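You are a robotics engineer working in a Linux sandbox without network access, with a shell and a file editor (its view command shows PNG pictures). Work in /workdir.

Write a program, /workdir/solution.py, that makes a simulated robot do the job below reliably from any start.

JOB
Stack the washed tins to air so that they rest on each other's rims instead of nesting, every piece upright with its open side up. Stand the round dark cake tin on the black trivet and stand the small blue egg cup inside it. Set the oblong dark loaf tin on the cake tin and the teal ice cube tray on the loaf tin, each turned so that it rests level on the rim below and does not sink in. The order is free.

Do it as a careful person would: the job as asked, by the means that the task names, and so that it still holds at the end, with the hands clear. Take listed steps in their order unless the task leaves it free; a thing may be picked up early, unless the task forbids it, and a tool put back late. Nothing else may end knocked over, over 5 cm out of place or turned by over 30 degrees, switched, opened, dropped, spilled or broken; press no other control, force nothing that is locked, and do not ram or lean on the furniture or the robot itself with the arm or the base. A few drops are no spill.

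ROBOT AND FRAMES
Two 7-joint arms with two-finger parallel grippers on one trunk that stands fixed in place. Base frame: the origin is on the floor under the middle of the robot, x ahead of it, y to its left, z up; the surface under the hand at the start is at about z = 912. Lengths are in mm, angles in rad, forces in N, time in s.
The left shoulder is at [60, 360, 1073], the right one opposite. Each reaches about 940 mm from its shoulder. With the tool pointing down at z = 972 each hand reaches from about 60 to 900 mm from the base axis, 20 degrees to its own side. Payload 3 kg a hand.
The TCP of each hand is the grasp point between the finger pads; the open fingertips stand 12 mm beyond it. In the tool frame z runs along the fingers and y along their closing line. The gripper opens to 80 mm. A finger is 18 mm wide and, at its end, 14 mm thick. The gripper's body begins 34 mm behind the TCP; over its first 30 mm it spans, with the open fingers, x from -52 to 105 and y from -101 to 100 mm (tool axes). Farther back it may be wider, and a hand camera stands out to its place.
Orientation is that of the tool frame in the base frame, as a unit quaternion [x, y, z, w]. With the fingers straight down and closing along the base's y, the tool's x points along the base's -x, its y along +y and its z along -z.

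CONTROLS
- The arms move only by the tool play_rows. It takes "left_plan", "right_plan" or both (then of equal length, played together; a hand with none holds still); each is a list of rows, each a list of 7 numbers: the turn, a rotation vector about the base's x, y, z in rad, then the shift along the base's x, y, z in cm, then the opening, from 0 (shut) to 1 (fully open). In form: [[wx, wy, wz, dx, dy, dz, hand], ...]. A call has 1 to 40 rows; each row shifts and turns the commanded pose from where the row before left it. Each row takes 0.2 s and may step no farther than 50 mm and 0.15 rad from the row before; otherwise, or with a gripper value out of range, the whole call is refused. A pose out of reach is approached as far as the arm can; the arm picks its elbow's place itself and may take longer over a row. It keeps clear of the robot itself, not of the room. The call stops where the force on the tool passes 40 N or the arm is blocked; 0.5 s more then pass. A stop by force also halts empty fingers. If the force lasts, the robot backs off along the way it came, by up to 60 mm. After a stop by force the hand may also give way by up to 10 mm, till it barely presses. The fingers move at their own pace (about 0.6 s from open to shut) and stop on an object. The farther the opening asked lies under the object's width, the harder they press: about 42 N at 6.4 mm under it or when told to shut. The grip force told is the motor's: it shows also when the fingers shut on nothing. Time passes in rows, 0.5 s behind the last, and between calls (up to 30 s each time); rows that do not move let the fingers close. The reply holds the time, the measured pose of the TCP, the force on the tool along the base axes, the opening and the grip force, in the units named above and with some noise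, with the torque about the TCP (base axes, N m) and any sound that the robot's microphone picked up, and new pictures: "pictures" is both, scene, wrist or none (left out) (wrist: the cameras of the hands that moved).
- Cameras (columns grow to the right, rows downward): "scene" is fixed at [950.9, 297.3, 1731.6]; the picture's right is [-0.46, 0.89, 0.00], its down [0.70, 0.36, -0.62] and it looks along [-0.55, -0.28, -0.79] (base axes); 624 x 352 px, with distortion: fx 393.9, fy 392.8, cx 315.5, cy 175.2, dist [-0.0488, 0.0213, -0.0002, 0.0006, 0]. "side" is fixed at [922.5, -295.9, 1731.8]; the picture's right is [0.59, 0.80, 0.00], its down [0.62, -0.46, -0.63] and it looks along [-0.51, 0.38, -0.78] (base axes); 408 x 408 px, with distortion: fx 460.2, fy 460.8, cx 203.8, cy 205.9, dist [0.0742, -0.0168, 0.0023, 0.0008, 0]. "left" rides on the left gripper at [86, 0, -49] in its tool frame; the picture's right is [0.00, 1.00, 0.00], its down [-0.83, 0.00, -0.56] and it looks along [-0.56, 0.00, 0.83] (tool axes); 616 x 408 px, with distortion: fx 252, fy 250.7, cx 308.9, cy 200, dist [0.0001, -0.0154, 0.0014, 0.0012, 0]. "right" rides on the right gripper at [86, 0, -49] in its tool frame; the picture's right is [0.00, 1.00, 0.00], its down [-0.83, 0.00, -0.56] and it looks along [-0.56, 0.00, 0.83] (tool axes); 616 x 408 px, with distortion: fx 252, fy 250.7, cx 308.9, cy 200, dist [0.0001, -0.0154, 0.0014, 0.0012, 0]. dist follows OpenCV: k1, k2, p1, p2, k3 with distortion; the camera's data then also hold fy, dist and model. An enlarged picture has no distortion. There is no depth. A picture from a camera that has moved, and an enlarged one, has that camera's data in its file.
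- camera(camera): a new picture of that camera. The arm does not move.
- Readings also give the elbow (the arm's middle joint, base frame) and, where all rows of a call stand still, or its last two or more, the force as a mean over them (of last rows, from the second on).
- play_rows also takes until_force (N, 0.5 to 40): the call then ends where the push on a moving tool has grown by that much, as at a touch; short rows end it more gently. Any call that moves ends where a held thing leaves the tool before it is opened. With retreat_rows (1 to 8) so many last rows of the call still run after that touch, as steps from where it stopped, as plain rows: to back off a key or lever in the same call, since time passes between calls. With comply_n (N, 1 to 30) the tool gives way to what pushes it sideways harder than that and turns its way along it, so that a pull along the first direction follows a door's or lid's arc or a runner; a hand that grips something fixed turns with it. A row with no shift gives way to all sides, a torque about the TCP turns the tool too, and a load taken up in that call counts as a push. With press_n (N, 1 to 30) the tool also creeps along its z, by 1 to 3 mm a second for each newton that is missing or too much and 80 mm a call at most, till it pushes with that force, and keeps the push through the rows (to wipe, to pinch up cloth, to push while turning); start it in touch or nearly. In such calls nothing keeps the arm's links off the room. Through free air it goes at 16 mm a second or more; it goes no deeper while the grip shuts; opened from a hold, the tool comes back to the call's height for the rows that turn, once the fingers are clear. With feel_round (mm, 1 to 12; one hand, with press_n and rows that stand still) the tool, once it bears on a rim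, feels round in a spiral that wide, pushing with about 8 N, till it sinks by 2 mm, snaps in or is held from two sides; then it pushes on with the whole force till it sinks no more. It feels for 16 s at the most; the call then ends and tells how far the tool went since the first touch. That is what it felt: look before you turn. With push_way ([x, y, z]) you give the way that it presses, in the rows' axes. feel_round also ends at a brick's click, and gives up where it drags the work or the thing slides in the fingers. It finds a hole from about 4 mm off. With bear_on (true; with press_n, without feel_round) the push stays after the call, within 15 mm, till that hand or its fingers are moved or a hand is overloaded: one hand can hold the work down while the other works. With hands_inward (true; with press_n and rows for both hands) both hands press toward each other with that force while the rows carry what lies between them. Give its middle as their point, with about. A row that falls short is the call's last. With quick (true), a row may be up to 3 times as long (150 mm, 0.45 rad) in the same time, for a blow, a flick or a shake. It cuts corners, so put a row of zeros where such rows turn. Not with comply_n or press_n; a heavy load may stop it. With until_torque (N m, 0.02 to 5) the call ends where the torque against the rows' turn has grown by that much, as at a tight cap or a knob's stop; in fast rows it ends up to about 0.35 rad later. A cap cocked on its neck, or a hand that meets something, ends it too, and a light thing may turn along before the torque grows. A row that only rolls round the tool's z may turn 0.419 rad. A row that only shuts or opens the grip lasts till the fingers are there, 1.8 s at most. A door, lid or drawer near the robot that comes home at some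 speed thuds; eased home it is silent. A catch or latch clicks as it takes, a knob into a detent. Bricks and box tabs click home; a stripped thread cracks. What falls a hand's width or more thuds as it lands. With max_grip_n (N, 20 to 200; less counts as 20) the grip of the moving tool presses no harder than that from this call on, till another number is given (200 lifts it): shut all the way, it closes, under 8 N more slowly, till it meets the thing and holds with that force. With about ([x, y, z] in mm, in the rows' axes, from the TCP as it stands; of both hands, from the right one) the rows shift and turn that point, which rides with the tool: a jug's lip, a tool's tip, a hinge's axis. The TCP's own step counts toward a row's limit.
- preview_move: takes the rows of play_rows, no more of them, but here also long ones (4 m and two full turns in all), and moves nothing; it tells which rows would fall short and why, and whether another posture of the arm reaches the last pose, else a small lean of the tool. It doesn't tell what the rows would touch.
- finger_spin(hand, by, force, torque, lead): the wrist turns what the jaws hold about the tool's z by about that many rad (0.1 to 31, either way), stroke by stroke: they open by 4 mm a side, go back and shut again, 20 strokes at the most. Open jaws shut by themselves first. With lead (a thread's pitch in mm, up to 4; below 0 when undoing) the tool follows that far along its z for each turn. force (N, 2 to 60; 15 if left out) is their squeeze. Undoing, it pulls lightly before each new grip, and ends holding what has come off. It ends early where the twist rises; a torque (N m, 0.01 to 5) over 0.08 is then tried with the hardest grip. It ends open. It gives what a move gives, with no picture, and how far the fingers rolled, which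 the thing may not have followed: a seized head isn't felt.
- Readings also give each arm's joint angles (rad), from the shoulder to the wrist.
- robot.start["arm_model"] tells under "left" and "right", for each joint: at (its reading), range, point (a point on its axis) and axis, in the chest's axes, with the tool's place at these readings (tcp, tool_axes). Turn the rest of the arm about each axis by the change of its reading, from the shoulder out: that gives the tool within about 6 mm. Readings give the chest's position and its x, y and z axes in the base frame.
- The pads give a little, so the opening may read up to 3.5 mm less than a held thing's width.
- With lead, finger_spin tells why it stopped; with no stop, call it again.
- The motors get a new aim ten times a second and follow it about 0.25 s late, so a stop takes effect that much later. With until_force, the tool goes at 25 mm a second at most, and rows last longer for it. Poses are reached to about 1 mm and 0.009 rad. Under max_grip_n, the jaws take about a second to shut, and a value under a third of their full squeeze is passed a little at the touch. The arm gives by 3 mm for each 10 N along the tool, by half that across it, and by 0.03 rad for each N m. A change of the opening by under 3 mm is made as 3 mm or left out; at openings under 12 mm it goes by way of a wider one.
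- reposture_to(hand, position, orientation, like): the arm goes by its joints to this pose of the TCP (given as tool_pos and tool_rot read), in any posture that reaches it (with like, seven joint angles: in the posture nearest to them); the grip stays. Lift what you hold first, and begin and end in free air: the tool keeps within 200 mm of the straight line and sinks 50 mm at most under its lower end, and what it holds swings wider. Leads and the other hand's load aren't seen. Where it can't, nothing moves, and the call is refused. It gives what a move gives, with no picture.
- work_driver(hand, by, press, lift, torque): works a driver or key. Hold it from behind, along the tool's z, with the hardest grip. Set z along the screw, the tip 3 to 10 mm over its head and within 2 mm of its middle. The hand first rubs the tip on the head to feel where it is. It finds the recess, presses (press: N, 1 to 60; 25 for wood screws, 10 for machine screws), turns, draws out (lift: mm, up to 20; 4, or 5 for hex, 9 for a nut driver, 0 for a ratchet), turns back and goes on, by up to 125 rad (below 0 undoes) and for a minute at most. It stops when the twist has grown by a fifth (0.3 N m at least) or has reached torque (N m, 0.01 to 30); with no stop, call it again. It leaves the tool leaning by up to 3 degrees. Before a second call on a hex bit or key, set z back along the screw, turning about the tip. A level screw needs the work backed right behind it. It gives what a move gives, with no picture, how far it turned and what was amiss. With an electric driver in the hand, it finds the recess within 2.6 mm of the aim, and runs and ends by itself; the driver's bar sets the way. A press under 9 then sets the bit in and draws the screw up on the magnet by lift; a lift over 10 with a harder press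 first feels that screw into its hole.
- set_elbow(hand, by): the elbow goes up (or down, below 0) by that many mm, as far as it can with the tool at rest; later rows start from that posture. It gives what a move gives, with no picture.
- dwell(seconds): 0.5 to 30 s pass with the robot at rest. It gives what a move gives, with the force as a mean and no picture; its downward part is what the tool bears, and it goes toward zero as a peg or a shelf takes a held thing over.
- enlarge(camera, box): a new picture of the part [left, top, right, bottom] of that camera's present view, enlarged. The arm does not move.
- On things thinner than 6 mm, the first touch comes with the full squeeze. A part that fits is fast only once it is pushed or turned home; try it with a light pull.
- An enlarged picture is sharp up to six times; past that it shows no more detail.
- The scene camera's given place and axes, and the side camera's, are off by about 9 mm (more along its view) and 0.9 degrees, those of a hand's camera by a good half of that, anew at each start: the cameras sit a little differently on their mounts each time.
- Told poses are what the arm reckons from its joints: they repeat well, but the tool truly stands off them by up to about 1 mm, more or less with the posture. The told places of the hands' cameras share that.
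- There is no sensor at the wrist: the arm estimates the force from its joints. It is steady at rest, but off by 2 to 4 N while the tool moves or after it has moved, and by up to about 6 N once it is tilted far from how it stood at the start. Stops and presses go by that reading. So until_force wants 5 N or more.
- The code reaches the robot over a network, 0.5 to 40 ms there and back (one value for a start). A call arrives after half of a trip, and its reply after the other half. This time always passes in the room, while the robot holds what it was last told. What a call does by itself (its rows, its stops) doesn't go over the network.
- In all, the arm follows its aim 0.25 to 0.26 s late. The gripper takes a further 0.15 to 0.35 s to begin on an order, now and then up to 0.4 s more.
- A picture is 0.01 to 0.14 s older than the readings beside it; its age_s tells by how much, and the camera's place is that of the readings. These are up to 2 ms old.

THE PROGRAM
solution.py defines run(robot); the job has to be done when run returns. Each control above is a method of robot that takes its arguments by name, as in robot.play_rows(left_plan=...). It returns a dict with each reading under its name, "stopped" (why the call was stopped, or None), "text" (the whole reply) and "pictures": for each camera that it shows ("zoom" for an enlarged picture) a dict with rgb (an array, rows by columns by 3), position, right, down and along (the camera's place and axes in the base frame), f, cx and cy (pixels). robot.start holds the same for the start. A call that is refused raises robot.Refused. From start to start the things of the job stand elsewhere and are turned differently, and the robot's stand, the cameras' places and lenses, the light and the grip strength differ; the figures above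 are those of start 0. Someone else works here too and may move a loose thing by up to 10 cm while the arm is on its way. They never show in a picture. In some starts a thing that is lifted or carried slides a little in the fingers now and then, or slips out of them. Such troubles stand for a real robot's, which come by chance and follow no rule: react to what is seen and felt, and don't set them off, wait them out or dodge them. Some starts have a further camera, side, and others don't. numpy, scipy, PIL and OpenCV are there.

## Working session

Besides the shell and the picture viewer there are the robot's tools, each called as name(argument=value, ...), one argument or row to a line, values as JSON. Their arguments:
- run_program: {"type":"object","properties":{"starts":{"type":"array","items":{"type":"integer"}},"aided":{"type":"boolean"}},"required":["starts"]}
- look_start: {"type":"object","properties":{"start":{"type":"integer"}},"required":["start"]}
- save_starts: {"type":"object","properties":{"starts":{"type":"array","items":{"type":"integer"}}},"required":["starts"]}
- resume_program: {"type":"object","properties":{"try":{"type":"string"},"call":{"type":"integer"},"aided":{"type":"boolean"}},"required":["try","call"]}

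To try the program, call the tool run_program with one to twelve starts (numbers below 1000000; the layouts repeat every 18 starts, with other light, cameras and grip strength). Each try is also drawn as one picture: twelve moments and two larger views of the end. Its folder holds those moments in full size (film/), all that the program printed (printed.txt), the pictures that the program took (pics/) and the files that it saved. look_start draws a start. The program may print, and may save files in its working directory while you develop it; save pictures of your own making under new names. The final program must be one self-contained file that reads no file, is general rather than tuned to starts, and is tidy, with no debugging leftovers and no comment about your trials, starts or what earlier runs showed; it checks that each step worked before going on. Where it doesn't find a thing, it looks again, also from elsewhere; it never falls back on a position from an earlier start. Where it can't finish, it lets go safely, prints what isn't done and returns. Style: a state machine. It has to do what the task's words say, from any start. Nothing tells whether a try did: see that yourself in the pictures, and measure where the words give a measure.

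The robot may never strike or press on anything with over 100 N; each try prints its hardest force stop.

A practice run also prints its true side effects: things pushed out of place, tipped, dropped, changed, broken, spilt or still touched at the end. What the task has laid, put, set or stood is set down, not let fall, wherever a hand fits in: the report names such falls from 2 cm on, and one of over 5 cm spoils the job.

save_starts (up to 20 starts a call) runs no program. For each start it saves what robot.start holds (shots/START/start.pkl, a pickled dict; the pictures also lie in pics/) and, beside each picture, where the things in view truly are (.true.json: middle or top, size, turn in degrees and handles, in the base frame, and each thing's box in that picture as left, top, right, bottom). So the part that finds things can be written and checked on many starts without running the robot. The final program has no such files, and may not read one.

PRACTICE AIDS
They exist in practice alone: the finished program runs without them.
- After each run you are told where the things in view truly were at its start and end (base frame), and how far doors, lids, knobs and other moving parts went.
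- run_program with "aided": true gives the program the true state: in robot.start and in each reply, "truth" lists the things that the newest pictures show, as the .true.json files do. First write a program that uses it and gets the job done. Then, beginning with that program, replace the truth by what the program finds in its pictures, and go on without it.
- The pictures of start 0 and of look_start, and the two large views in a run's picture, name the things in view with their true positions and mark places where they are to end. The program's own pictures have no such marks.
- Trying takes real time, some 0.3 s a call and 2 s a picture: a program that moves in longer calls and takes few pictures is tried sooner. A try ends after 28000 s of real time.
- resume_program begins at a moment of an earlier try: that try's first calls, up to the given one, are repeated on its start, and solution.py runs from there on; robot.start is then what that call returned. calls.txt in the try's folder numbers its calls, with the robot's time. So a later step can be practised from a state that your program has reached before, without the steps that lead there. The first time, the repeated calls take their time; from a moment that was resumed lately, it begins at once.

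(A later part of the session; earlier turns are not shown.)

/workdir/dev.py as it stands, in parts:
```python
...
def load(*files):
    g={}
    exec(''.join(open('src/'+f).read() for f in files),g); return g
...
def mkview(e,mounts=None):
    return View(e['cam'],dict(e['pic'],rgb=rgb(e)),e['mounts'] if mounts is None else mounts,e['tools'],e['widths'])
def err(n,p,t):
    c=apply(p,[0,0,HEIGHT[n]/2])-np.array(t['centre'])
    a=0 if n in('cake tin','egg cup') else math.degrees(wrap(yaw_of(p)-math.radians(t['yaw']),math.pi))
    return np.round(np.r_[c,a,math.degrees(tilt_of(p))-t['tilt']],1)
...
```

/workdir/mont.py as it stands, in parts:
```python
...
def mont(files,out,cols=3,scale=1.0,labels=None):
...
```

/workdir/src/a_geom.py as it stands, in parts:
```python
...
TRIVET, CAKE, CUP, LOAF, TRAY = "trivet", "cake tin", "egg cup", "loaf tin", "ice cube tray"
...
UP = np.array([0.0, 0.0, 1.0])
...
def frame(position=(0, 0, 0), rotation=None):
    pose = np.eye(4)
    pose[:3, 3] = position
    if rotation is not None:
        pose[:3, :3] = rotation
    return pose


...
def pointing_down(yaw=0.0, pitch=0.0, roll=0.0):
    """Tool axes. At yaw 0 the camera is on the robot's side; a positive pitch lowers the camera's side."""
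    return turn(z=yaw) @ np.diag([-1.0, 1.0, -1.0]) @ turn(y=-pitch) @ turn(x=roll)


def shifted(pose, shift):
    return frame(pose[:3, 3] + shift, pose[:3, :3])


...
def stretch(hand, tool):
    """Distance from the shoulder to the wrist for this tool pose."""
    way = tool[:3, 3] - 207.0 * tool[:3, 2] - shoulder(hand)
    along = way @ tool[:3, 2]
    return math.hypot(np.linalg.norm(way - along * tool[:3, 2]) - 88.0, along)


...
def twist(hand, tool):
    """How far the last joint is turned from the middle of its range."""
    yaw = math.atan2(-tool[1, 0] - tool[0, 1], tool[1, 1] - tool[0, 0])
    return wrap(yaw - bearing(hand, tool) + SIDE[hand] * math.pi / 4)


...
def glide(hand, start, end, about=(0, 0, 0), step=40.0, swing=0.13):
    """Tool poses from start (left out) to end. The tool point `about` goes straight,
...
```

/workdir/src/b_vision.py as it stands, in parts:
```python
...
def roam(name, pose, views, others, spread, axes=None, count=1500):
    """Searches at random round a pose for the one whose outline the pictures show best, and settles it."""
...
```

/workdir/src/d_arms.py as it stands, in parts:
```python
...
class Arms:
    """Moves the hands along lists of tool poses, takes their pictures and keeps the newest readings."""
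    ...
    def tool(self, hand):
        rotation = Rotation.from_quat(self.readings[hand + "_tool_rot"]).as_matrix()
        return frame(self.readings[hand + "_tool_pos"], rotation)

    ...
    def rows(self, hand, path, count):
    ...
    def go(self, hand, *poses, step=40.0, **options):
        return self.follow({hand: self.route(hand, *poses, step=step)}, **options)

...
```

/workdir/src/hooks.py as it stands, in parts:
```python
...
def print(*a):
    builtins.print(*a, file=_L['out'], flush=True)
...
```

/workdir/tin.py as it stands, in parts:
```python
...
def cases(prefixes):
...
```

```bash
cd /workdir && cat dev.py tin.py show.py crop.py digest.py ed.py; ls runs; nproc; free -g
```

```text
import pickle,glob,sys,time,math,numpy as np,cv2,mont
np.set_printoptions(suppress=True,linewidth=200)
def load(*files):
    g={}
    exec(''.join(open('src/'+f).read() for f in files),g); return g
G=load('a_geom.py','b_vision.py','c_plan.py'); globals().update({k:v for k,v in G.items() if not k.startswith('__')})
def log(run):
    D=pickle.load(open('runs/%s/log.pkl'%run,'rb'))
    return D['log']
def rgb(e): return cv2.imdecode(e['pic']['rgb'],1)
def tpose(t):
    return upright([t['centre'][0],t['centre'][1],t['centre'][2]-HEIGHT[t['name']]/2],math.radians(t['yaw']))
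def mkview(e,mounts=None):
    return View(e['cam'],dict(e['pic'],rgb=rgb(e)),e['mounts'] if mounts is None else mounts,e['tools'],e['widths'])
def err(n,p,t):
    c=apply(p,[0,0,HEIGHT[n]/2])-np.array(t['centre'])
    a=0 if n in('cake tin','egg cup') else math.degrees(wrap(yaw_of(p)-math.radians(t['yaw']),math.pi))
    return np.round(np.r_[c,a,math.degrees(tilt_of(p))-t['tilt']],1)
def draw(v,rgb,poses,scale=2,gamma=0.7):
    im=cv2.resize(((rgb[...,::-1]/255.)**gamma*255).astype(np.uint8),None,fx=scale,fy=scale,interpolation=cv2.INTER_CUBIC)
    m=cv2.resize(v.free,None,fx=scale,fy=scale)<0.5; im[m]=im[m]*0.8+np.array([0,0,40])
    for n,p in poses.items():
        P=apply(p,EDGES[n][0]); s=v.seen_edges(n,p,{a:b for a,b in poses.items() if a!=n})
        for (u,w),ok in zip((v.project(P)+0.5)*scale-0.5,s):
            if ok and abs(u)<5000 and abs(w)<5000: im[int(round(w)),int(round(u))]=(0,255,255)
    return im
# in-hand cases from logs
from dev import *
def cases(prefixes):
    for f in sorted(sum([glob.glob('runs/%s*/log.pkl'%p) for p in prefixes],[])):
        run=f[5:-8]; L=log(run); steps={}
        for e in L: steps.setdefault(e['step'],[]).append(e)
        nominal=None
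        for k,E in steps.items():
            e=E[0]; n=e['name']
            if e['tag']=='grasp': nominal=inverse(e['tools'][e['hand']])@e['poses'][n]
            if e['tag'] in('lift','align','set_down'): yield run,k,n,e['hand'],nominal,E
if __name__=='__main__':
    for n0 in (CAKE,LOAF,TRAY,CUP):
        print(n0); out=[]
        for run,k,n,h,nom,E in cases(sys.argv[1:]):
            e=E[-1]; t=e['truth'][n]
            if n!=n0 or e['tag']=='set_down': continue
            d=apply(inverse(e['tools'][h]),t['centre'])-apply(nom,UP*HEIGHT[n]/2)
            exp=e['tools'][h]@nom
            out.append('%s%s %s t%d/%d'%(run[9:],e['tag'][0],np.int32(np.rint(d)).tolist(),t['tilt'],math.degrees(tilt_of(exp))))
        print('  '.join(out))
# show.py run steps(comma) [cols scale] : pictures of these steps with the true poses drawn
from dev import *
L=log(sys.argv[1]); steps=[int(s) for s in sys.argv[2].split(',')]; ims=[];lab=[]
for e in L:
    if e['step'] in steps:
        P={n:tpose(e['truth'][n]) for n in THINGS if n in e['truth']} or e['poses']
        ims.append(draw(mkview(e),rgb(e),P,1)); lab.append('%d %s %s %s'%(e['step'],e['tag'],e['name'],e['cam']))
mont.mont(ims,'v/m.png',int(sys.argv[3]) if len(sys.argv)>3 else 3,float(sys.argv[4]) if len(sys.argv)>4 else 1.0,lab)
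# crop.py run:step[:cam] ... : zoom on the thing in work, true pose (ignoring tilt) drawn
from dev import *
ims=[];lab=[]
for a in sys.argv[1:]:
    p=a.split(':')
    for e in log(p[0]):
        if e['step']==int(p[1]) and (len(p)<3 or e['cam'][0]==p[2][0]):
            n=e['name']; v=mkview(e); t=e['truth'][n]; c=np.array(t['centre'],float); u=v.project(c[None])[0]
            if u[0]<-500: continue
            r=v.focal[0]*SPAN[n]*1.25/np.linalg.norm(v.pose[:3,3]-c); k=240/r
            M=np.array([[k,0,240-k*u[0]],[0,k,240-k*u[1]]]); im=cv2.warpAffine(((rgb(e)[...,::-1]/255.)**0.7*255).astype(np.uint8),M,(480,480),flags=cv2.INTER_CUBIC)
            if t['tilt']<3:
                P=tpose(t); s=v.seen_edges(n,P,{})
                for q in v.project(apply(P,EDGES[n].points[s])): cv2.circle(im,tuple(np.int32(np.rint(M@np.r_[q,1]))),1,(0,255,255),-1)
            ims.append(im); lab.append(a+' '+e['tag']+' '+e['cam'])
mont.mont(ims[:12],'v/m.png',4,1,lab)
import sys,glob,re
for f in sorted(glob.glob('runs/%s*/out.txt'%sys.argv[1]),key=lambda f:int(re.findall(r'start(\d+)',f)[0])):
    print('==',f[5:-8]); head=''; shown=False
    for l in open(f):
        l=l.rstrip()
        if re.match(r'[A-Z_]+ ',l) and '#' in l:
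            head=re.sub(r' t [\d.]+','',l); shown=False
            if l.startswith(('PUT_BACK','GIVE_UP')) or (l.startswith('SURVEY') and '#1 ' not in l): print('  ',head); shown=True
            continue
        odd='MOVED' in l or 'NOT' in l or (not l.startswith(' ') and 'in place' not in l) or 'Traceback' in l
        if 'move {' in l and not (head.startswith('SET_DOWN') and 'as much as was asked' in l): odd=True
        if 'move {' in l and head.startswith('SET_DOWN') and 'as much as was asked' in l:
            z=float(re.findall(r'(-?[\d.]+)\]',l)[0]); odd=not 2<z<15; l=l[:50]
        m=re.search(r'sup ([\d.]+) share ([\d.]+) err \[(.*)\] yaw (\S+) tilt ([\d.]+)/(\d+)',l)
        if m:
            e=max(abs(float(x)) for x in m[3].split(',')); s=float(m[1]); sh=float(m[2])
            if head.startswith('SEARCH'): odd=(s>0.45)!=(e<6) or (e<6 and s<0.6)
            elif e>float(sys.argv[2]) or s<float(sys.argv[3]) or sh<0.16 or abs(float(m[5])-float(m[6]))>3.5: odd=True
        m=re.search(r'slide \[(.*?)\] \[(.*?)\]',l)
        if m and head.startswith(('ALIGN','LIFT')) and (abs(float(m[1].split(',')[2]))>9): odd=True; l=l.split(' F ')[0]
        if odd: print('  ',head if not shown else ' '*len(head),'|',re.sub(r'; the commanded.*|: the force on the tool changed.*',' (force)',l.strip())[:150]); shown=True
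class Ed:
    def __init__(s,f): s.f='/workdir/src/'+f; s.t=open(s.f).read()
    def __enter__(s): return s.rep
    def rep(s,x,y):
        assert s.t.count(x)==1,(s.t.count(x),x)
        s.t=s.t.replace(x,y)
    def __exit__(s,e,*a):
        if not e: open(s.f,'w').write(s.t)
002_start0
003_start0
004_start1
004_start10
004_start14
004_start2
004_start3
004_start4
004_start5
004_start6
004_start8
004_start9
005_start0
005_start5
006_start1
006_start10
006_start14
006_start15
006_start16
006_start2
006_start3
006_start4
006_start5
006_start6
006_start8
006_start9
2
               total        used        free      shared  buff/cache   available
Mem:               3           0           3           0           0           3
Swap:              0           0           0
```

```bash
cd /workdir && cat runs/006_start16/out.txt | cut -c1-220; ls runs/006_start16; sed -n 1,40p runs/006_start16/printed.txt | cut -c1-300
```

```text
SURVEY None #1 t 0.0
     locate egg cup sup 0.83 share 3.47 err [-1.2, -0.3, 0.2] yaw 0.0 tilt 0.0/0
     trivet [739.  99. 914.] err [-1.1, -1.1, 1.5] yaw -0.2 tilt 0.1/0
     cake tin [530.  99. 912.] err [-0.3, -0.5, 0.9] yaw 0.0 tilt 0.1/0
     egg cup [ 520. -314.  913.] err [-1.2, -0.5, 0.8] yaw 0.0 tilt 0.0/0
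     loaf tin [623. 304. 912.] err [0.7, -1.4, 0.0] yaw -0.3 tilt 0.1/0
     ice cube tray [ 550. -160.  913.] err [-0.9, -0.6, 0.9] yaw 0.6 tilt 0.1/0
     cpu 18
CHOOSE None #2 t 12.4
     cake tin left cost 0.4 g [-48.  84.  52.] gc 0.0 at [480. 182. 964.] to [690. 182. 984.] twist -1.42 -1.54 stretch 380 578
APPROACH cake tin #3 t 12.4
     locate cake tin sup 0.67 share 1.19 err [-0.9, -1.7, 0.5] yaw 0.0 tilt 0.1/0
GRASP cake tin #4 t 45.2
     locate cake tin sup 0.78 share 0.66 err [-1.6, -1.2, 0.8] yaw 0.0 tilt 0.1/0
     w 4.7 slide [-0.3, 0.2, -0.8] [0.1, 0.3, 0.2] F [0.6, -0.3, 1.2]
LIFT cake tin #5 t 49.7
     roam cake tin sup 0.77 share 0.69 err [-1.3, -0.6, -1.2] yaw 0.0 tilt 6.3/8
     w 6.2 slide [-1.9, -0.5, 16.3] [5.7, 0.3, 0.1] F [-0.6, 0.8, -3.0]
CARRY cake tin #6 t 50.8
     w 6.2 slide [-1.9, -0.5, 16.3] [5.7, 0.3, 0.1] F [0.1, -0.9, -4.3]
ALIGN cake tin #7 t 56.5
     roam cake tin sup 0.82 share 0.68 err [-1.3, -0.1, -0.6] yaw 0.0 tilt 1.8/2
     locate trivet sup 0.56 share 0.17 err [-4.0, -2.9, 1.5] yaw -0.2 tilt 0.1/0
     w 6.2 slide [-2.3, -1.2, 13.5] [7.4, 0.2, 0.1] F [-0.1, 0.1, -2.9]
SET_DOWN cake tin #8 t 57.9
     move {'left': [0.3, 0.3, 6.1]} SHORT stopped in row 10 (left hand): the force on the tool changed by as much as was asked; the commanded  
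     roam cake tin sup 0.80 share 0.69 err [-1.7, -1.0, 0.4] yaw 0.0 tilt 0.6/0
     w 6.2 slide [-3.1, -0.1, 13.1] [7.1, 0.2, 0.1] F [1.0, 0.1, -1.2]
RELEASE cake tin #9 t 60.7
INSPECT cake tin #10 t 67.9
     roam cake tin sup 0.76 share 1.99 err [-0.0, 1.6, -0.9] yaw 0.0 tilt 0.7/0
     locate cake tin sup 0.73 share 1.99 err [-0.2, 1.0, -0.0] yaw 0.0 tilt 0.1/0
CHOOSE cake tin #11 t 67.9
     egg cup right cost 8.1 g [ 0.  0. 49.] gc 0.9 at [ 520. -314.  962.] to [698.  72. 982.] twist 1.40 2.00 stretch 363 658
APPROACH egg cup #12 t 67.9
     locate egg cup sup 0.89 share 1.14 err [-3.2, 1.1, 0.9] yaw 0.0 tilt 0.0/0
GRASP egg cup #13 t 83.4
     locate egg cup sup 0.85 share 0.92 err [-3.8, 1.9, 0.8] yaw 0.0 tilt 0.0/0
     w 48.4 slide [0.0, -0.1, -0.1] [-0.1, 0.2, 0.0] F [0.5, 0.4, 0.5]
LIFT egg cup #14 t 88.5
     roam egg cup sup 0.89 share 0.76 err [-3.3, 0.8, 1.6] yaw 0.0 tilt 1.0/0
     w 48.4 slide [-2.8, 1.3, -1.2] [0.2, 1.2, 0.1] F [0.7, -0.3, -2.2]
CARRY egg cup #15 t 89.7
     move {'right': [-180.6, -388.6, -2.1]} SHORT stopped in row 4 (right hand): the held thing left the tool; the commanded pose is now the measured  
     w 28.5 slide [-2.8, 1.3, -1.2] [0.2, 1.2, 0.1] F [0.3, 0.3, -0.7]
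SEARCH egg cup #16 t 93.6
The egg cup slipped out of the fingers.
     !! MOVED egg cup [520.0, -314.0, 981.0] -> [558.0, -255.0, 935.0] yaw 161.0 149.0 tilt 86 (in work: egg cup)
     locate egg cup sup 0.37 share 1.49 err [-45.9, 59.4, 7.8] yaw 0.0 tilt 0.0/86
     locate egg cup sup 0.00 share 0.00 no truth
     locate egg cup sup 0.38 share 2.23 err [-48.5, -22.3, 8.1] yaw 0.0 tilt 0.0/86
     locate egg cup sup 0.00 share 0.00 no truth
     locate egg cup sup 0.38 share 2.97 err [-57.6, -18.5, 7.9] yaw 0.0 tilt 0.0/86
     locate egg cup sup 0.00 share 0.00 no truth
SURVEY egg cup #17 t 104.9
     locate egg cup sup 0.38 share 1.67 err [90.4, 860.4, 8.0] yaw 0.0 tilt 0.0/86
Not found yet: egg cup
     trivet [736.  97. 914.] err [-4.0, -2.9, 1.5] yaw -0.2 tilt 0.1/0
     cake tin [738.  99. 929.] err [-0.2, 1.0, -0.0] yaw 0.0 tilt 0.1/0
     egg cup [ 517. -313. 1034.] err [-40.9, -58.4, 130.3] yaw 0.0 tilt 0.1/86
     loaf tin [623. 304. 912.] err [0.7, -1.4, 0.0] yaw -0.3 tilt 0.1/0
     ice cube tray [ 550. -160.  913.] err [-0.9, -0.6, 0.9] yaw 0.6 tilt 0.1/0
SURVEY egg cup #18 t 114.8
     locate egg cup sup 0.39 share 1.53 err [103.4, 774.9, 8.2] yaw 0.0 tilt 0.0/86
Not found yet: egg cup
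     trivet [736.  97. 914.] err [-4.0, -2.9, 1.5] yaw -0.2 tilt 0.1/0
     cake tin [738.  99. 929.] err [-0.2, 1.0, -0.0] yaw 0.0 tilt 0.1/0
     egg cup [ 517. -313. 1034.] err [-40.9, -58.4, 130.3] yaw 0.0 tilt 0.1/86
     loaf tin [623. 304. 912.] err [0.7, -1.4, 0.0] yaw -0.3 tilt 0.1/0
     ice cube tray [ 550. -160.  913.] err [-0.9, -0.6, 0.9] yaw 0.6 tilt 0.1/0
SURVEY egg cup #19 t 125.7
     trivet [736.  97. 914.] err [-4.0, -2.9, 1.5] yaw -0.2 tilt 0.1/0
     cake tin [738.  99. 929.] err [-0.2, 1.0, -0.0] yaw 0.0 tilt 0.1/0
     egg cup [ 517. -313. 1034.] err [-40.9, -58.4, 130.3] yaw 0.0 tilt 0.1/86
     loaf tin [623. 304. 912.] err [0.7, -1.4, 0.0] yaw -0.3 tilt 0.1/0
     ice cube tray [ 550. -160.  913.] err [-0.9, -0.6, 0.9] yaw 0.6 tilt 0.1/0
GIVE_UP egg cup #20 t 125.7
cake tin: in place
egg cup: NOT in place
loaf tin: NOT in place
ice cube tray: NOT in place
calls.txt
film
film.png
log.pkl
out.txt
pics
printed.txt
solution.py
```

```bash
cd /workdir && python3 crop.py 006_start16:16 006_start16:13 006_start16:14 && cat runs/006_start16/printed.txt; tail -30 runs/006_start16/calls.txt | cut -c1-200
```

```text
45 89.7 s camera
46 89.8 s camera
47 92.3 s play_rows
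48 93.6 s play_rows
49 94.9 s play_rows
50 94.9 s camera
51 99.1 s play_rows
52 99.1 s camera
53 101.3 s play_rows
54 101.3 s camera
55 104.9 s play_rows
56 104.9 s camera
57 108.2 s play_rows
58 108.2 s camera
59 108.3 s camera
60 111.1 s play_rows
61 111.1 s camera
62 111.2 s camera
63 114.8 s play_rows
64 114.8 s camera
65 114.8 s camera
66 118.0 s play_rows
67 118.1 s camera
68 118.2 s camera
69 121.5 s play_rows
70 121.5 s camera
71 121.6 s camera
72 125.7 s play_rows
73 125.8 s camera
74 125.8 s camera
```

View /workdir/v/m.png

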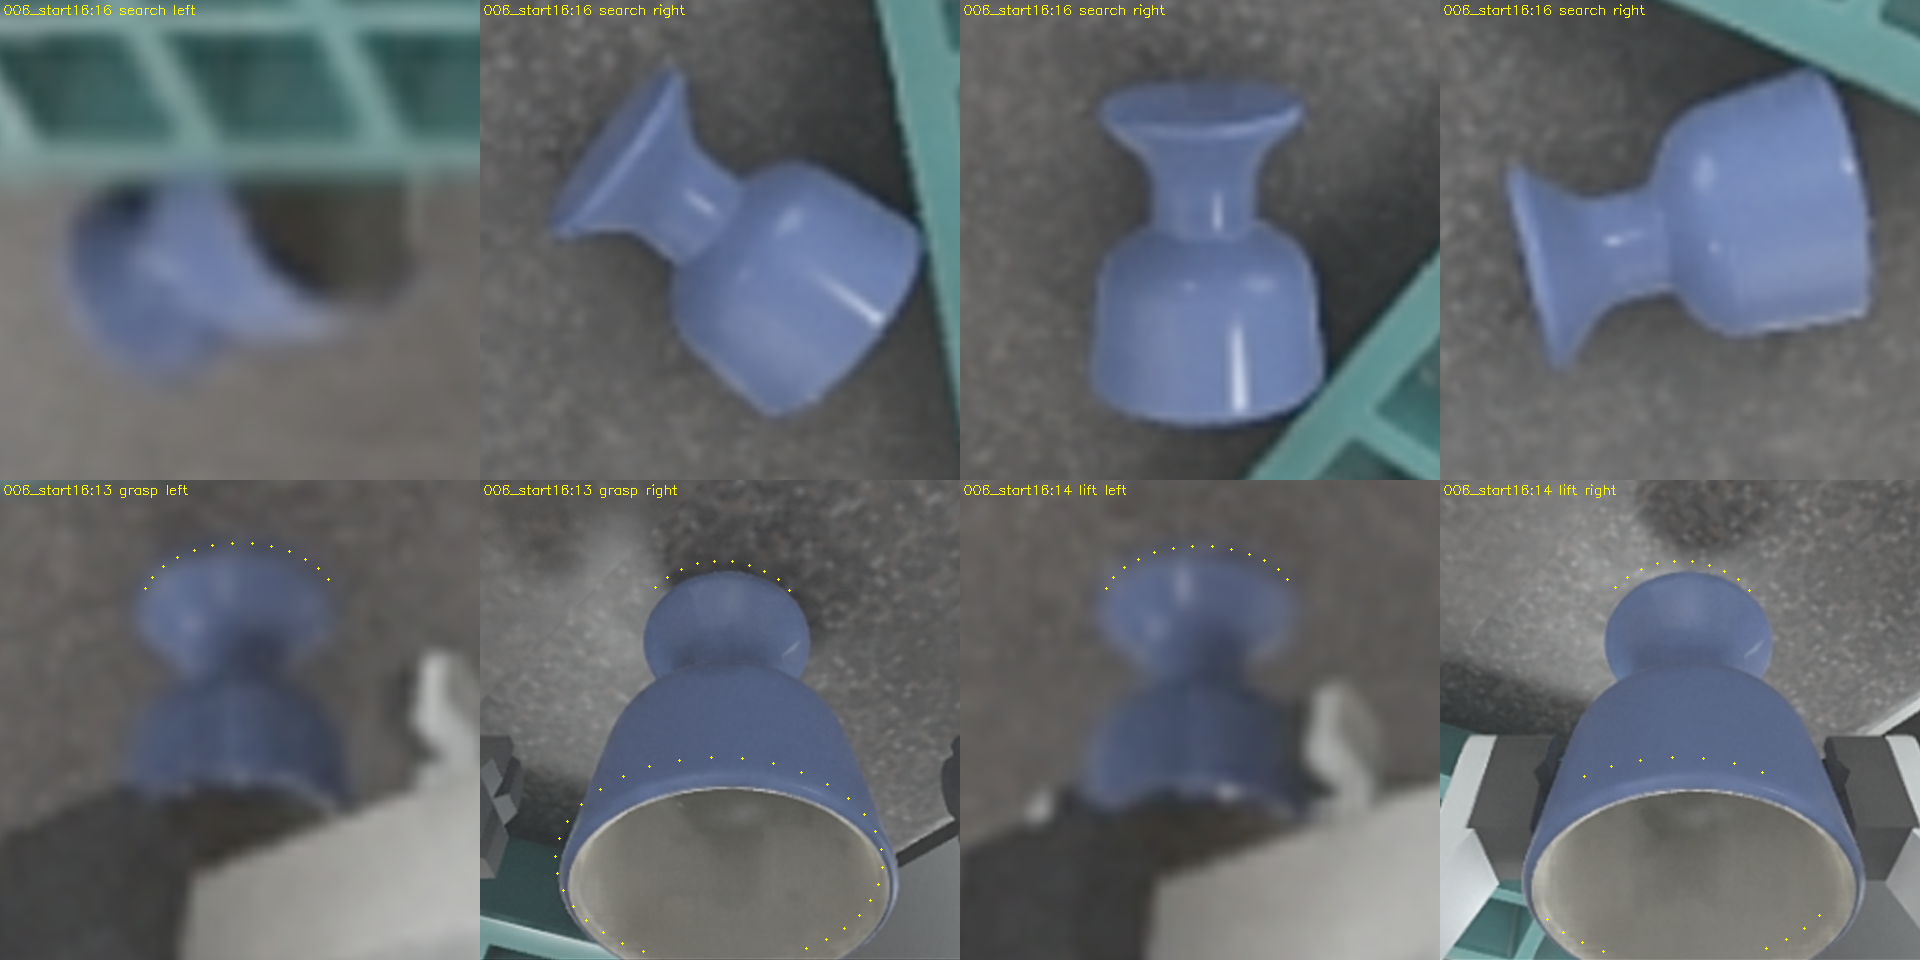

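```bash
cd /workdir && cat > tg.py <<'E'
from tin import *
import multiprocessing as mp
cv2.setNumThreads(1)
SP={CAKE:np.array([7.0,1.5,10.0,0.07,0.06,0.08]),LOAF:np.array([5.0,1.5,10.0,0.09,0.06,0.03]),TRAY:np.array([4,1.5,5,0.02,0.04,0.02]),CUP:np.array([4,1.5,6,0.01,0.04,0.01])}
def one(c):
    run,k,n,h,nom,E=c
    V=[mkview(e) for e in E if n in(TRAY,CUP) or e['cam']!=h]; e=E[-1]; tool=e['tools'][h]
    oth={a:b for a,b in e['poses'].items() if a!=n}
    s=roam(n,tool@nom,V,oth,SP[n],tool)
    return run,k,n,e['tag'],s.support,s.share,err(n,s.pose,e['truth'][n]),err(n,tool@nom,e['truth'][n])
if __name__=='__main__':
    C=list(cases(sys.argv[1:]))
    with mp.Pool(2) as p: R=p.map(one,C)
    for n0 in (CAKE,LOAF,TRAY,CUP):
        r=[x for x in R if x[2]==n0]; ok=[x for x in r if x[4]>0.52 and x[5]>0.15]
        E=np.array([x[6] for x in ok]); print(n0,len(r),len(ok),'rms',np.round(np.sqrt((E**2).mean(0)),1),'max',np.abs(E).max(0),'minsup %.2f'%min(x[4] for x in ok))
        for x in r:
            if not any(x is y for y in ok) or np.abs(x[6]).max()>4.5: print('   ',x[0],x[1],x[3],'%.2f %.2f'%x[4:6],x[6],x[7])
E
time python3 tg.py 005 006
```

```text
cake tin 42 42 rms [1.7 1.7 2.  0.  0.7] max [5.9 7.4 8.7 0.  2.4] minsup 0.64
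    006_start9 5 lift 0.71 0.71 [-5.9 -7.4  8.7  0.   0.9] [-4.3 -7.6 20.9  0.  -4.2]
loaf tin 51 51 rms [0.9 1.8 1.7 0.4 1.4] max [2.1 5.3 6.3 1.  6.2] minsup 0.57
    006_start3 23 lift 0.75 0.76 [ 1.8  5.3  4.3 -0.1  6.2] [ 0.8  2.1  0.6 -0.  -0.6]
    006_start9 42 lift 0.79 0.77 [-1.5  1.9  6.3  0.5  4.6] [  0.8  -3.7  28.3  -0.7 -13.8]
ice cube tray 37 37 rms [1.1 1.1 0.9 0.5 0.6] max [2.7 2.7 2.2 1.3 1.5] minsup 0.72
egg cup 37 37 rms [1.3 1.3 1.3 0.  0.6] max [3.  3.4 2.6 0.  1.1] minsup 0.64
real	0m23.880s
user	0m43.029s
sys	0m0.791s
```

```bash
cd /workdir && ls shots | tr '\n' ' '; python3 - <<'E'
import pickle,numpy as np
s=pickle.load(open('shots/0/start.pkl','rb'))
print(s.keys())
m=s['arm_model']
for h in m:
    print(h)
    v=m[h]
    if isinstance(v,dict):
        for k,x in v.items():
            if isinstance(x,list) and isinstance(x[0],dict):
                for j in x: print('  ',j)
            else: print(' ',k,x)
    else: print(v)
E
cat tplan.py; grep -l preview -r src runs/*/solution.py | head
```

```text
0 1 10 11 12 13 14 15 16 17 2 3 4 5 6 7 8 9 dict_keys(['stopped', 'text', 'clock', 'left_tool_pos', 'left_tool_rot', 'left_wrist_force', 'left_moment', 'left_gripper_width', 'left_gripper_force', 'left_joint angles', 'left_elbow', 'right_tool_pos', 'right_tool_rot', 'right_wrist_force', 'right_moment', 'right_gripper_width', 'right_gripper_force', 'right_joint angles', 'right_elbow', 'chest position', 'chest axes', 'pictures', 'arm_model'])
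left
  at [0.03176, -0.29863, -0.03316, 2.01952, -0.0103, 1.4207, 0.00052]
  range [[-2.86234, 2.86234], [-1.72788, 1.72788], [-2.86234, 2.86234], [0.10472, 3.03687], [-2.86234, 2.86234], [-0.57596, 3.12414], [-3.64774, 2.07694]]
  point [[60.0, 360.0, 0.0], [60.0, 360.0, 0.0], [-32.9, 363.0, 302.0], [45.9, 363.2, 326.3], [438.0, 363.4, 350.3], [438.0, 363.4, 350.3], [525.9, 363.3, 243.3]]
  axis [[0.0, 0.0, -1.0], [0.0318, 0.9995, 0.0], [0.294, -0.0094, -0.9558], [0.0001, 1.0, -0.0098], [-0.9887, 0.0015, 0.1498], [0.0016, 1.0, 0.0004], [0.0002, -0.0004, 1.0]]
  slides [False, False, False, False, False, False, False]
  tcp [525.9, 363.3, 143.3]
  tool_axes [[-1.0, 0.0011, 0.0002], [0.0011, 1.0, 0.0004], [-0.0002, 0.0004, -1.0]]
right
  at [0.34296, -0.16249, 0.09861, 1.92946, 0.01623, 1.3734, 0.43668]
  range [[-2.86234, 2.86234], [-1.72788, 1.72788], [-2.86234, 2.86234], [0.10472, 3.03687], [-2.86234, 2.86234], [-0.57596, 3.12414], [-3.64774, 2.07694]]
  point [[60.0, -360.0, 0.0], [60.0, -360.0, 0.0], [11.9, -377.2, 311.8], [85.4, -342.3, 325.1], [440.7, -174.8, 330.9], [440.7, -174.8, 330.9], [520.4, -137.5, 223.9]]
  axis [[0.0, 0.0, 1.0], [-0.3363, 0.9418, 0.0], [-0.1523, -0.0544, 0.9868], [-0.4262, 0.9045, -0.0159], [0.8884, 0.4152, -0.1957], [-0.4234, 0.906, 0.0], [0.0003, 0.0002, -1.0]]
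  slides [False, False, False, False, False, False, False]
  tcp [520.4, -137.5, 123.9]
  tool_axes [[-1.0, -0.0004, -0.0003], [-0.0004, 1.0, 0.0002], [0.0003, 0.0002, -1.0]]
import json,glob,time,sys
exec(''.join(open('src/'+f).read() for f in ('a_geom.py','b_vision.py','c_plan.py')))
for s in range(18):
    T={}
    for f in glob.glob(f'shots/{s}/pics/*.true.json'):
        for t in json.load(open(f))['things']: T.setdefault(t['name'],t)
    room=Room()
    for n in THINGS: t=T[n]; room.poses[n]=upright([*t['centre'][:2],t['foot_top_z'][0]],math.radians(t['yaw']))
    out=[]
    for n in (CAKE,CUP,LOAF,TRAY):
        t0=time.time(); P=room.plan(n,room.goals(n),[])
        if not P: out.append(n+' NONE'); break
        out.append('%s %s c%.1f gc%.1f y%d s%d %.1fs'%(n[:4],P.hand[0],P.cost,P.grasp.cost,math.degrees(yaw_of(P.goal)),stretch(P.hand,shifted(P.goal@P.grasp.tool,UP*38)),time.time()-t0)); room.poses[n]=P.goal
    print(s,room.poses[TRIVET][:2,3],' | '.join(out))
```

```bash
cd /workdir && python3 - <<'E'
from dev import *
ims=[];lab=[]
for s in (0,3,7,11,13,16):
    f=glob.glob('shots/%d/pics/*scene.png'%s)+glob.glob('shots/%d/*scene.png'%s)
    if f: ims.append(cv2.imread(f[0])); lab.append(str(s))
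mont.mont(ims,'v/m.png',3,1,lab)
E
```

```text
(no output)
```

View /workdir/v/m.png

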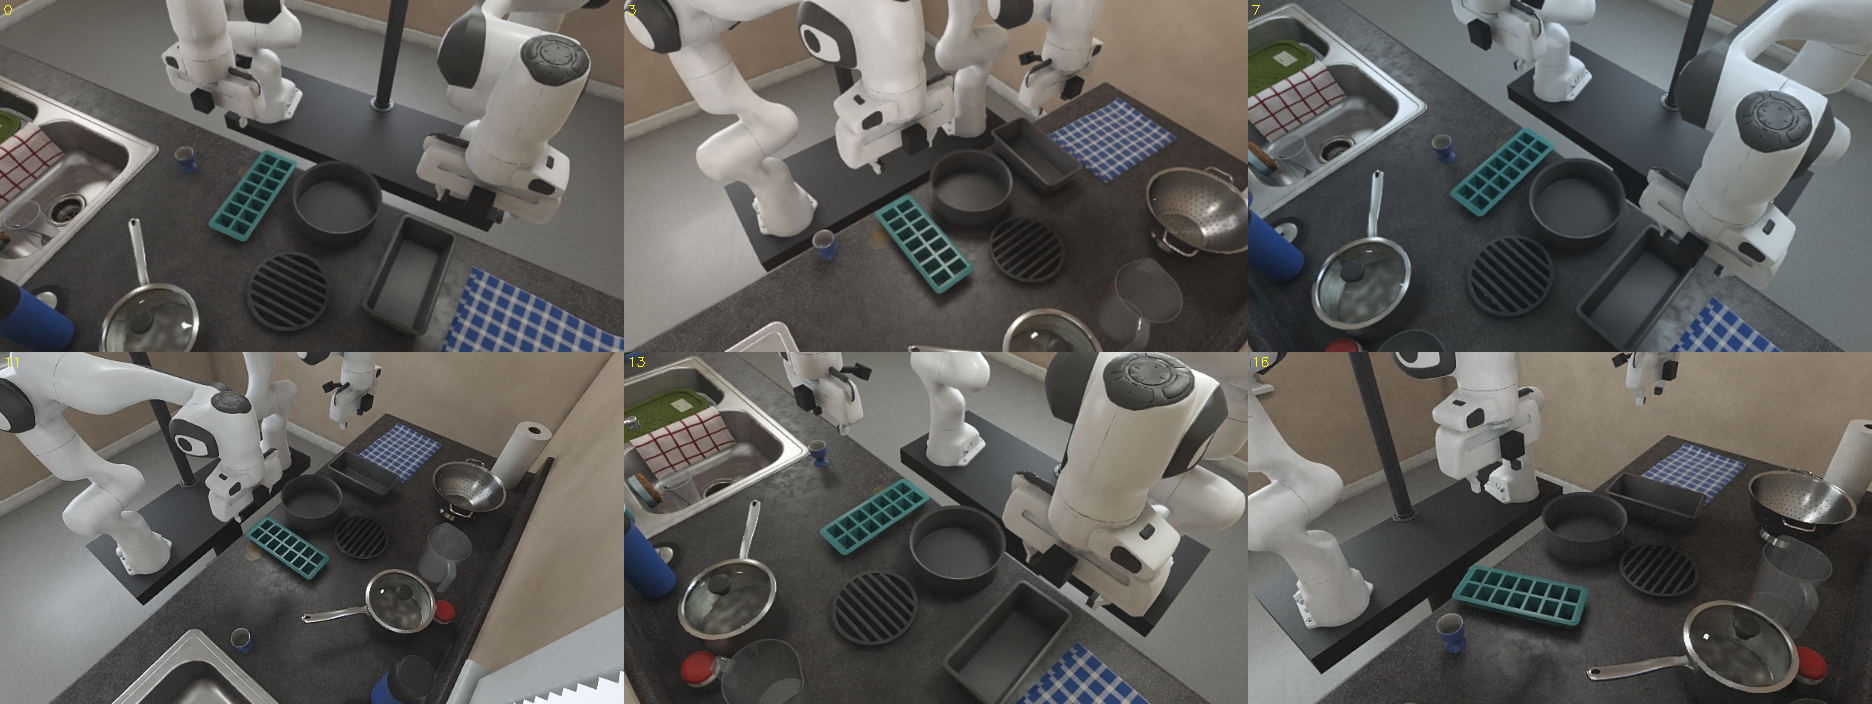

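```bash
cd /workdir && cat src/a_geom.py src/b_vision.py src/c_plan.py src/d_arms.py > solution.py && cat >> solution.py <<'E'

def run(robot):
    out=open('out.txt','w')
    A=Arms(robot); h='right'
    A.go('left',frame((450,400,1250),pointing_down()))
    first=True
    for spot in ((520,-320),(600,-330),(520,-160),(520,60),(640,-200)):
        A.go(h,frame((*spot,1150),pointing_down()))
        for pitch in (-1.15,0.68):
            line=''
            for yaw in np.radians(np.arange(-180,180,30)):
                end=frame((*spot,959),pointing_down(yaw,pitch))
                mid=frame((*spot,1050),pointing_down(yaw,pitch+(1.5 if pitch<0 else -1.5)))
                path=glide(h,A.tool(h),mid,step=100,swing=0.3); path+=glide(h,mid,shifted(end,UP*90),step=100,swing=0.3)+[end]
                r=robot.preview_move(right_plan=A.rows(h,path,len(path)))
                if first: print({k:v for k,v in r.items() if k!='pictures'},file=out); first=False
                print(spot,pitch,round(math.degrees(yaw)),'n',len(path),'str %d tw %.2f | mid %d %.2f'%(stretch(h,end),twist(h,end),stretch(h,mid),twist(h,mid)),r['text'][:400].replace('\n',' '),file=out,flush=True)
E
```

```text
(no output)
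```

run_program(
  starts=[0],
  aided=true,
)

```text
start 0: the program crashed; ended at 6 s after 55 calls; force stops 0; side effects: none; picture: runs/007_start0/film.png
truly, at the start (base frame, mm): cake tin middle [455.0, 100.0, 949.0], turned -91.0 degrees; trivet middle [690.0, 100.0, 921.0], turned -90.0 degrees; egg cup middle [514.0, -315.0, 943.0], turned -93.0 degrees; loaf tin middle [550.0, 320.0, 947.0], turned 0.0 degrees; ice cube tray middle [513.0, -97.0, 928.0], turned -178.0 degrees; tea towel middle [568.0, 600.0, 915.0], its own corners [[443.0, 442.0, 913.0], [448.0, 443.0, 915.0], [447.0, 450.0, 916.0], [448.0, 454.0, 918.0]], 26% lying open; saucepan lid middle [903.0, -66.0, 1027.0], turned -130.0 degrees; saucepan middle [850.0, -130.0, 961.0], turned -130.0 degrees
truly, at the end (base frame, mm): cake tin middle [455.0, 100.0, 949.0], turned -91.0 degrees; trivet middle [690.0, 100.0, 921.0], turned -90.0 degrees; egg cup middle [514.0, -315.0, 943.0], turned -93.0 degrees; loaf tin middle [550.0, 320.0, 947.0], turned 0.0 degrees; ice cube tray middle [513.0, -97.0, 928.0], turned -178.0 degrees; tea towel middle [568.0, 600.0, 915.0], its own corners [[443.0, 442.0, 913.0], [448.0, 443.0, 915.0], [447.0, 450.0, 916.0], [448.0, 454.0, 918.0]], 26% lying open; saucepan lid middle [903.0, -66.0, 1027.0], turned -130.0 degrees; saucepan middle [850.0, -130.0, 961.0], turned -130.0 degrees
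Traceback (most recent call last):
  File "solution.py", line 909, in run
    r=robot.preview_move(right_plan=A.rows(h,path,len(path)))
Refused: the rows must be a list of 1 to 40 entries
```

```bash
cd /workdir && cut -c1-330 runs/007_start0/out.txt
```

```text
{'stopped': None, 'text': 'every row is in reach', 'every row is in reach': '', 'truth': [{'name': 'cake tin', 'centre': [455.0, 100.0, 949.0], 'size': [210.0, 207.0, 75.0], 'yaw': -91.0, 'tilt': 0, 'foot_top_z': [912.0, 987.0]}, {'name': 'trivet', 'centre': [690.0, 100.0, 921.0], 'size': [180.0, 180.0, 18.0], 'yaw': -90.0, 'til
(520, -320) -1.15 -180 n 19 str 259 tw 2.21 | mid 492 2.28 every row is in reach
(520, -320) -1.15 -150 n 21 str 251 tw 3.06 | mid 486 2.74 every row is in reach
(520, -320) -1.15 -120 n 16 str 301 tw -2.55 | mid 460 -3.08 every row is in reach
(520, -320) -1.15 -90 n 13 str 399 tw -2.04 | mid 423 -2.59 every row is in reach
(520, -320) -1.15 -60 n 11 str 500 tw -1.61 | mid 384 -2.07 every row is in reach
(520, -320) -1.15 -30 n 10 str 579 tw -1.22 | mid 353 -1.50 every row is in reach
(520, -320) -1.15 0 n 9 str 616 tw -0.85 | mid 339 -0.89 every row is in reach
(520, -320) -1.15 30 n 10 str 596 tw -0.47 | mid 346 -0.27 every row is in reach
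(520, -320) -1.15 60 n 11 str 530 tw -0.09 | mid 372 0.31 every row is in reach
(520, -320) -1.15 90 n 14 str 434 tw 0.32 | mid 410 0.85 every row is in reach
(520, -320) -1.15 120 n 16 str 331 tw 0.80 | mid 449 1.35 every row is in reach
(520, -320) -1.15 150 n 17 str 259 tw 1.41 | mid 479 1.82 every row is in reach
(520, -320) 0.68 -180 n 21 str 532 tw 2.29 | mid 256 2.23 every row is in reach
(520, -320) 0.68 -150 n 22 str 520 tw 2.70 | mid 269 2.99 every row is in reach
(520, -320) 0.68 -120 n 37 str 475 tw 3.12 | mid 324 -2.65 every row is in reach
(520, -320) 0.68 -90 n 14 str 409 tw -2.71 | mid 405 -2.12 every row is in reach
(520, -320) 0.68 -60 n 13 str 338 tw -2.20 | mid 488 -1.66 every row is in reach
(520, -320) 0.68 -30 n 11 str 284 tw -1.60 | mid 552 -1.25 every row is in reach
(520, -320) 0.68 0 n 9 str 263 tw -0.91 | mid 581 -0.85 every row is in reach
(520, -320) 0.68 30 n 11 str 273 tw -0.19 | mid 566 -0.46 every row is in reach
(520, -320) 0.68 60 n 13 str 317 tw 0.44 | mid 512 -0.05 every row is in reach
(520, -320) 0.68 90 n 14 str 385 tw 0.98 | mid 434 0.39 every row is in reach
(520, -320) 0.68 120 n 17 str 455 tw 1.45 | mid 349 0.89 every row is in reach
(520, -320) 0.68 150 n 18 str 509 tw 1.88 | mid 283 1.49 every row is in reach
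(600, -330) -1.15 -180 n 19 str 334 tw 2.27 | mid 566 2.31 every row is in reach
(600, -330) -1.15 -150 n 21 str 329 tw 3.05 | mid 557 2.77 every row is in reach
(600, -330) -1.15 -120 n 16 str 381 tw -2.59 | mid 531 -3.04 every row is in reach
(600, -330) -1.15 -90 n 13 str 478 tw -2.07 | mid 493 -2.54 every row is in reach
(600, -330) -1.15 -60 n 11 str 580 tw -1.63 | mid 454 -2.01 every row is in reach
(600, -330) -1.15 -30 n 9 str 659 tw -1.22 | mid 424 -1.45 every row is in reach
(600, -330) -1.15 0 n 8 str 695 tw -0.83 | mid 412 -0.85 every row is in reach
(600, -330) -1.15 30 n 9 str 671 tw -0.44 | mid 420 -0.25 every row is in reach
(600, -330) -1.15 60 n 12 str 599 tw -0.03 | mid 447 0.32 every row is in reach
(600, -330) -1.15 90 n 14 str 500 tw 0.40 | mid 485 0.86 every row is in reach
(600, -330) -1.15 120 n 16 str 399 tw 0.90 | mid 524 1.36 every row is in reach
(600, -330) -1.15 150 n 17 str 334 tw 1.51 | mid 553 1.84 every row is in reach
(600, -330) 0.68 -180 n 20 str 610 tw 2.31 | mid 334 2.28 every row is in reach
(600, -330) 0.68 -150 n 21 str 596 tw 2.74 | mid 348 2.99 every row is in reach
(600, -330) 0.68 -120 n 17 str 548 tw -3.11 | mid 401 -2.67 every row is in reach
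(600, -330) 0.68 -90 n 14 str 480 tw -2.64 | mid 482 -2.14 every row is in reach
(600, -330) 0.68 -60 n 13 str 410 tw -2.12 | mid 565 -1.67 every row is in reach
(600, -330) 0.68 -30 n 11 str 360 tw -1.53 | mid 629 -1.24 every row is in reach
(600, -330) 0.68 0 n 9 str 342 tw -0.86 | mid 657 -0.83 every row is in reach
(600, -330) 0.68 30 n 11 str 353 tw -0.18 | mid 639 -0.42 every row is in reach
(600, -330) 0.68 60 n 13 str 397 tw 0.43 | mid 581 0.01 every row is in reach
(600, -330) 0.68 90 n 14 str 464 tw 0.97 | mid 500 0.46 every row is in reach
(600, -330) 0.68 120 n 17 str 535 tw 1.44 | mid 417 0.98 every row is in reach
(600, -330) 0.68 150 n 19 str 588 tw 1.89 | mid 356 1.58 every row is in reach
(520, -160) -1.15 -180 n 19 str 289 tw 1.72 | mid 523 2.00 every row is in reach
(520, -160) -1.15 -150 n 21 str 295 tw 2.54 | mid 529 2.46 every row is in reach
```

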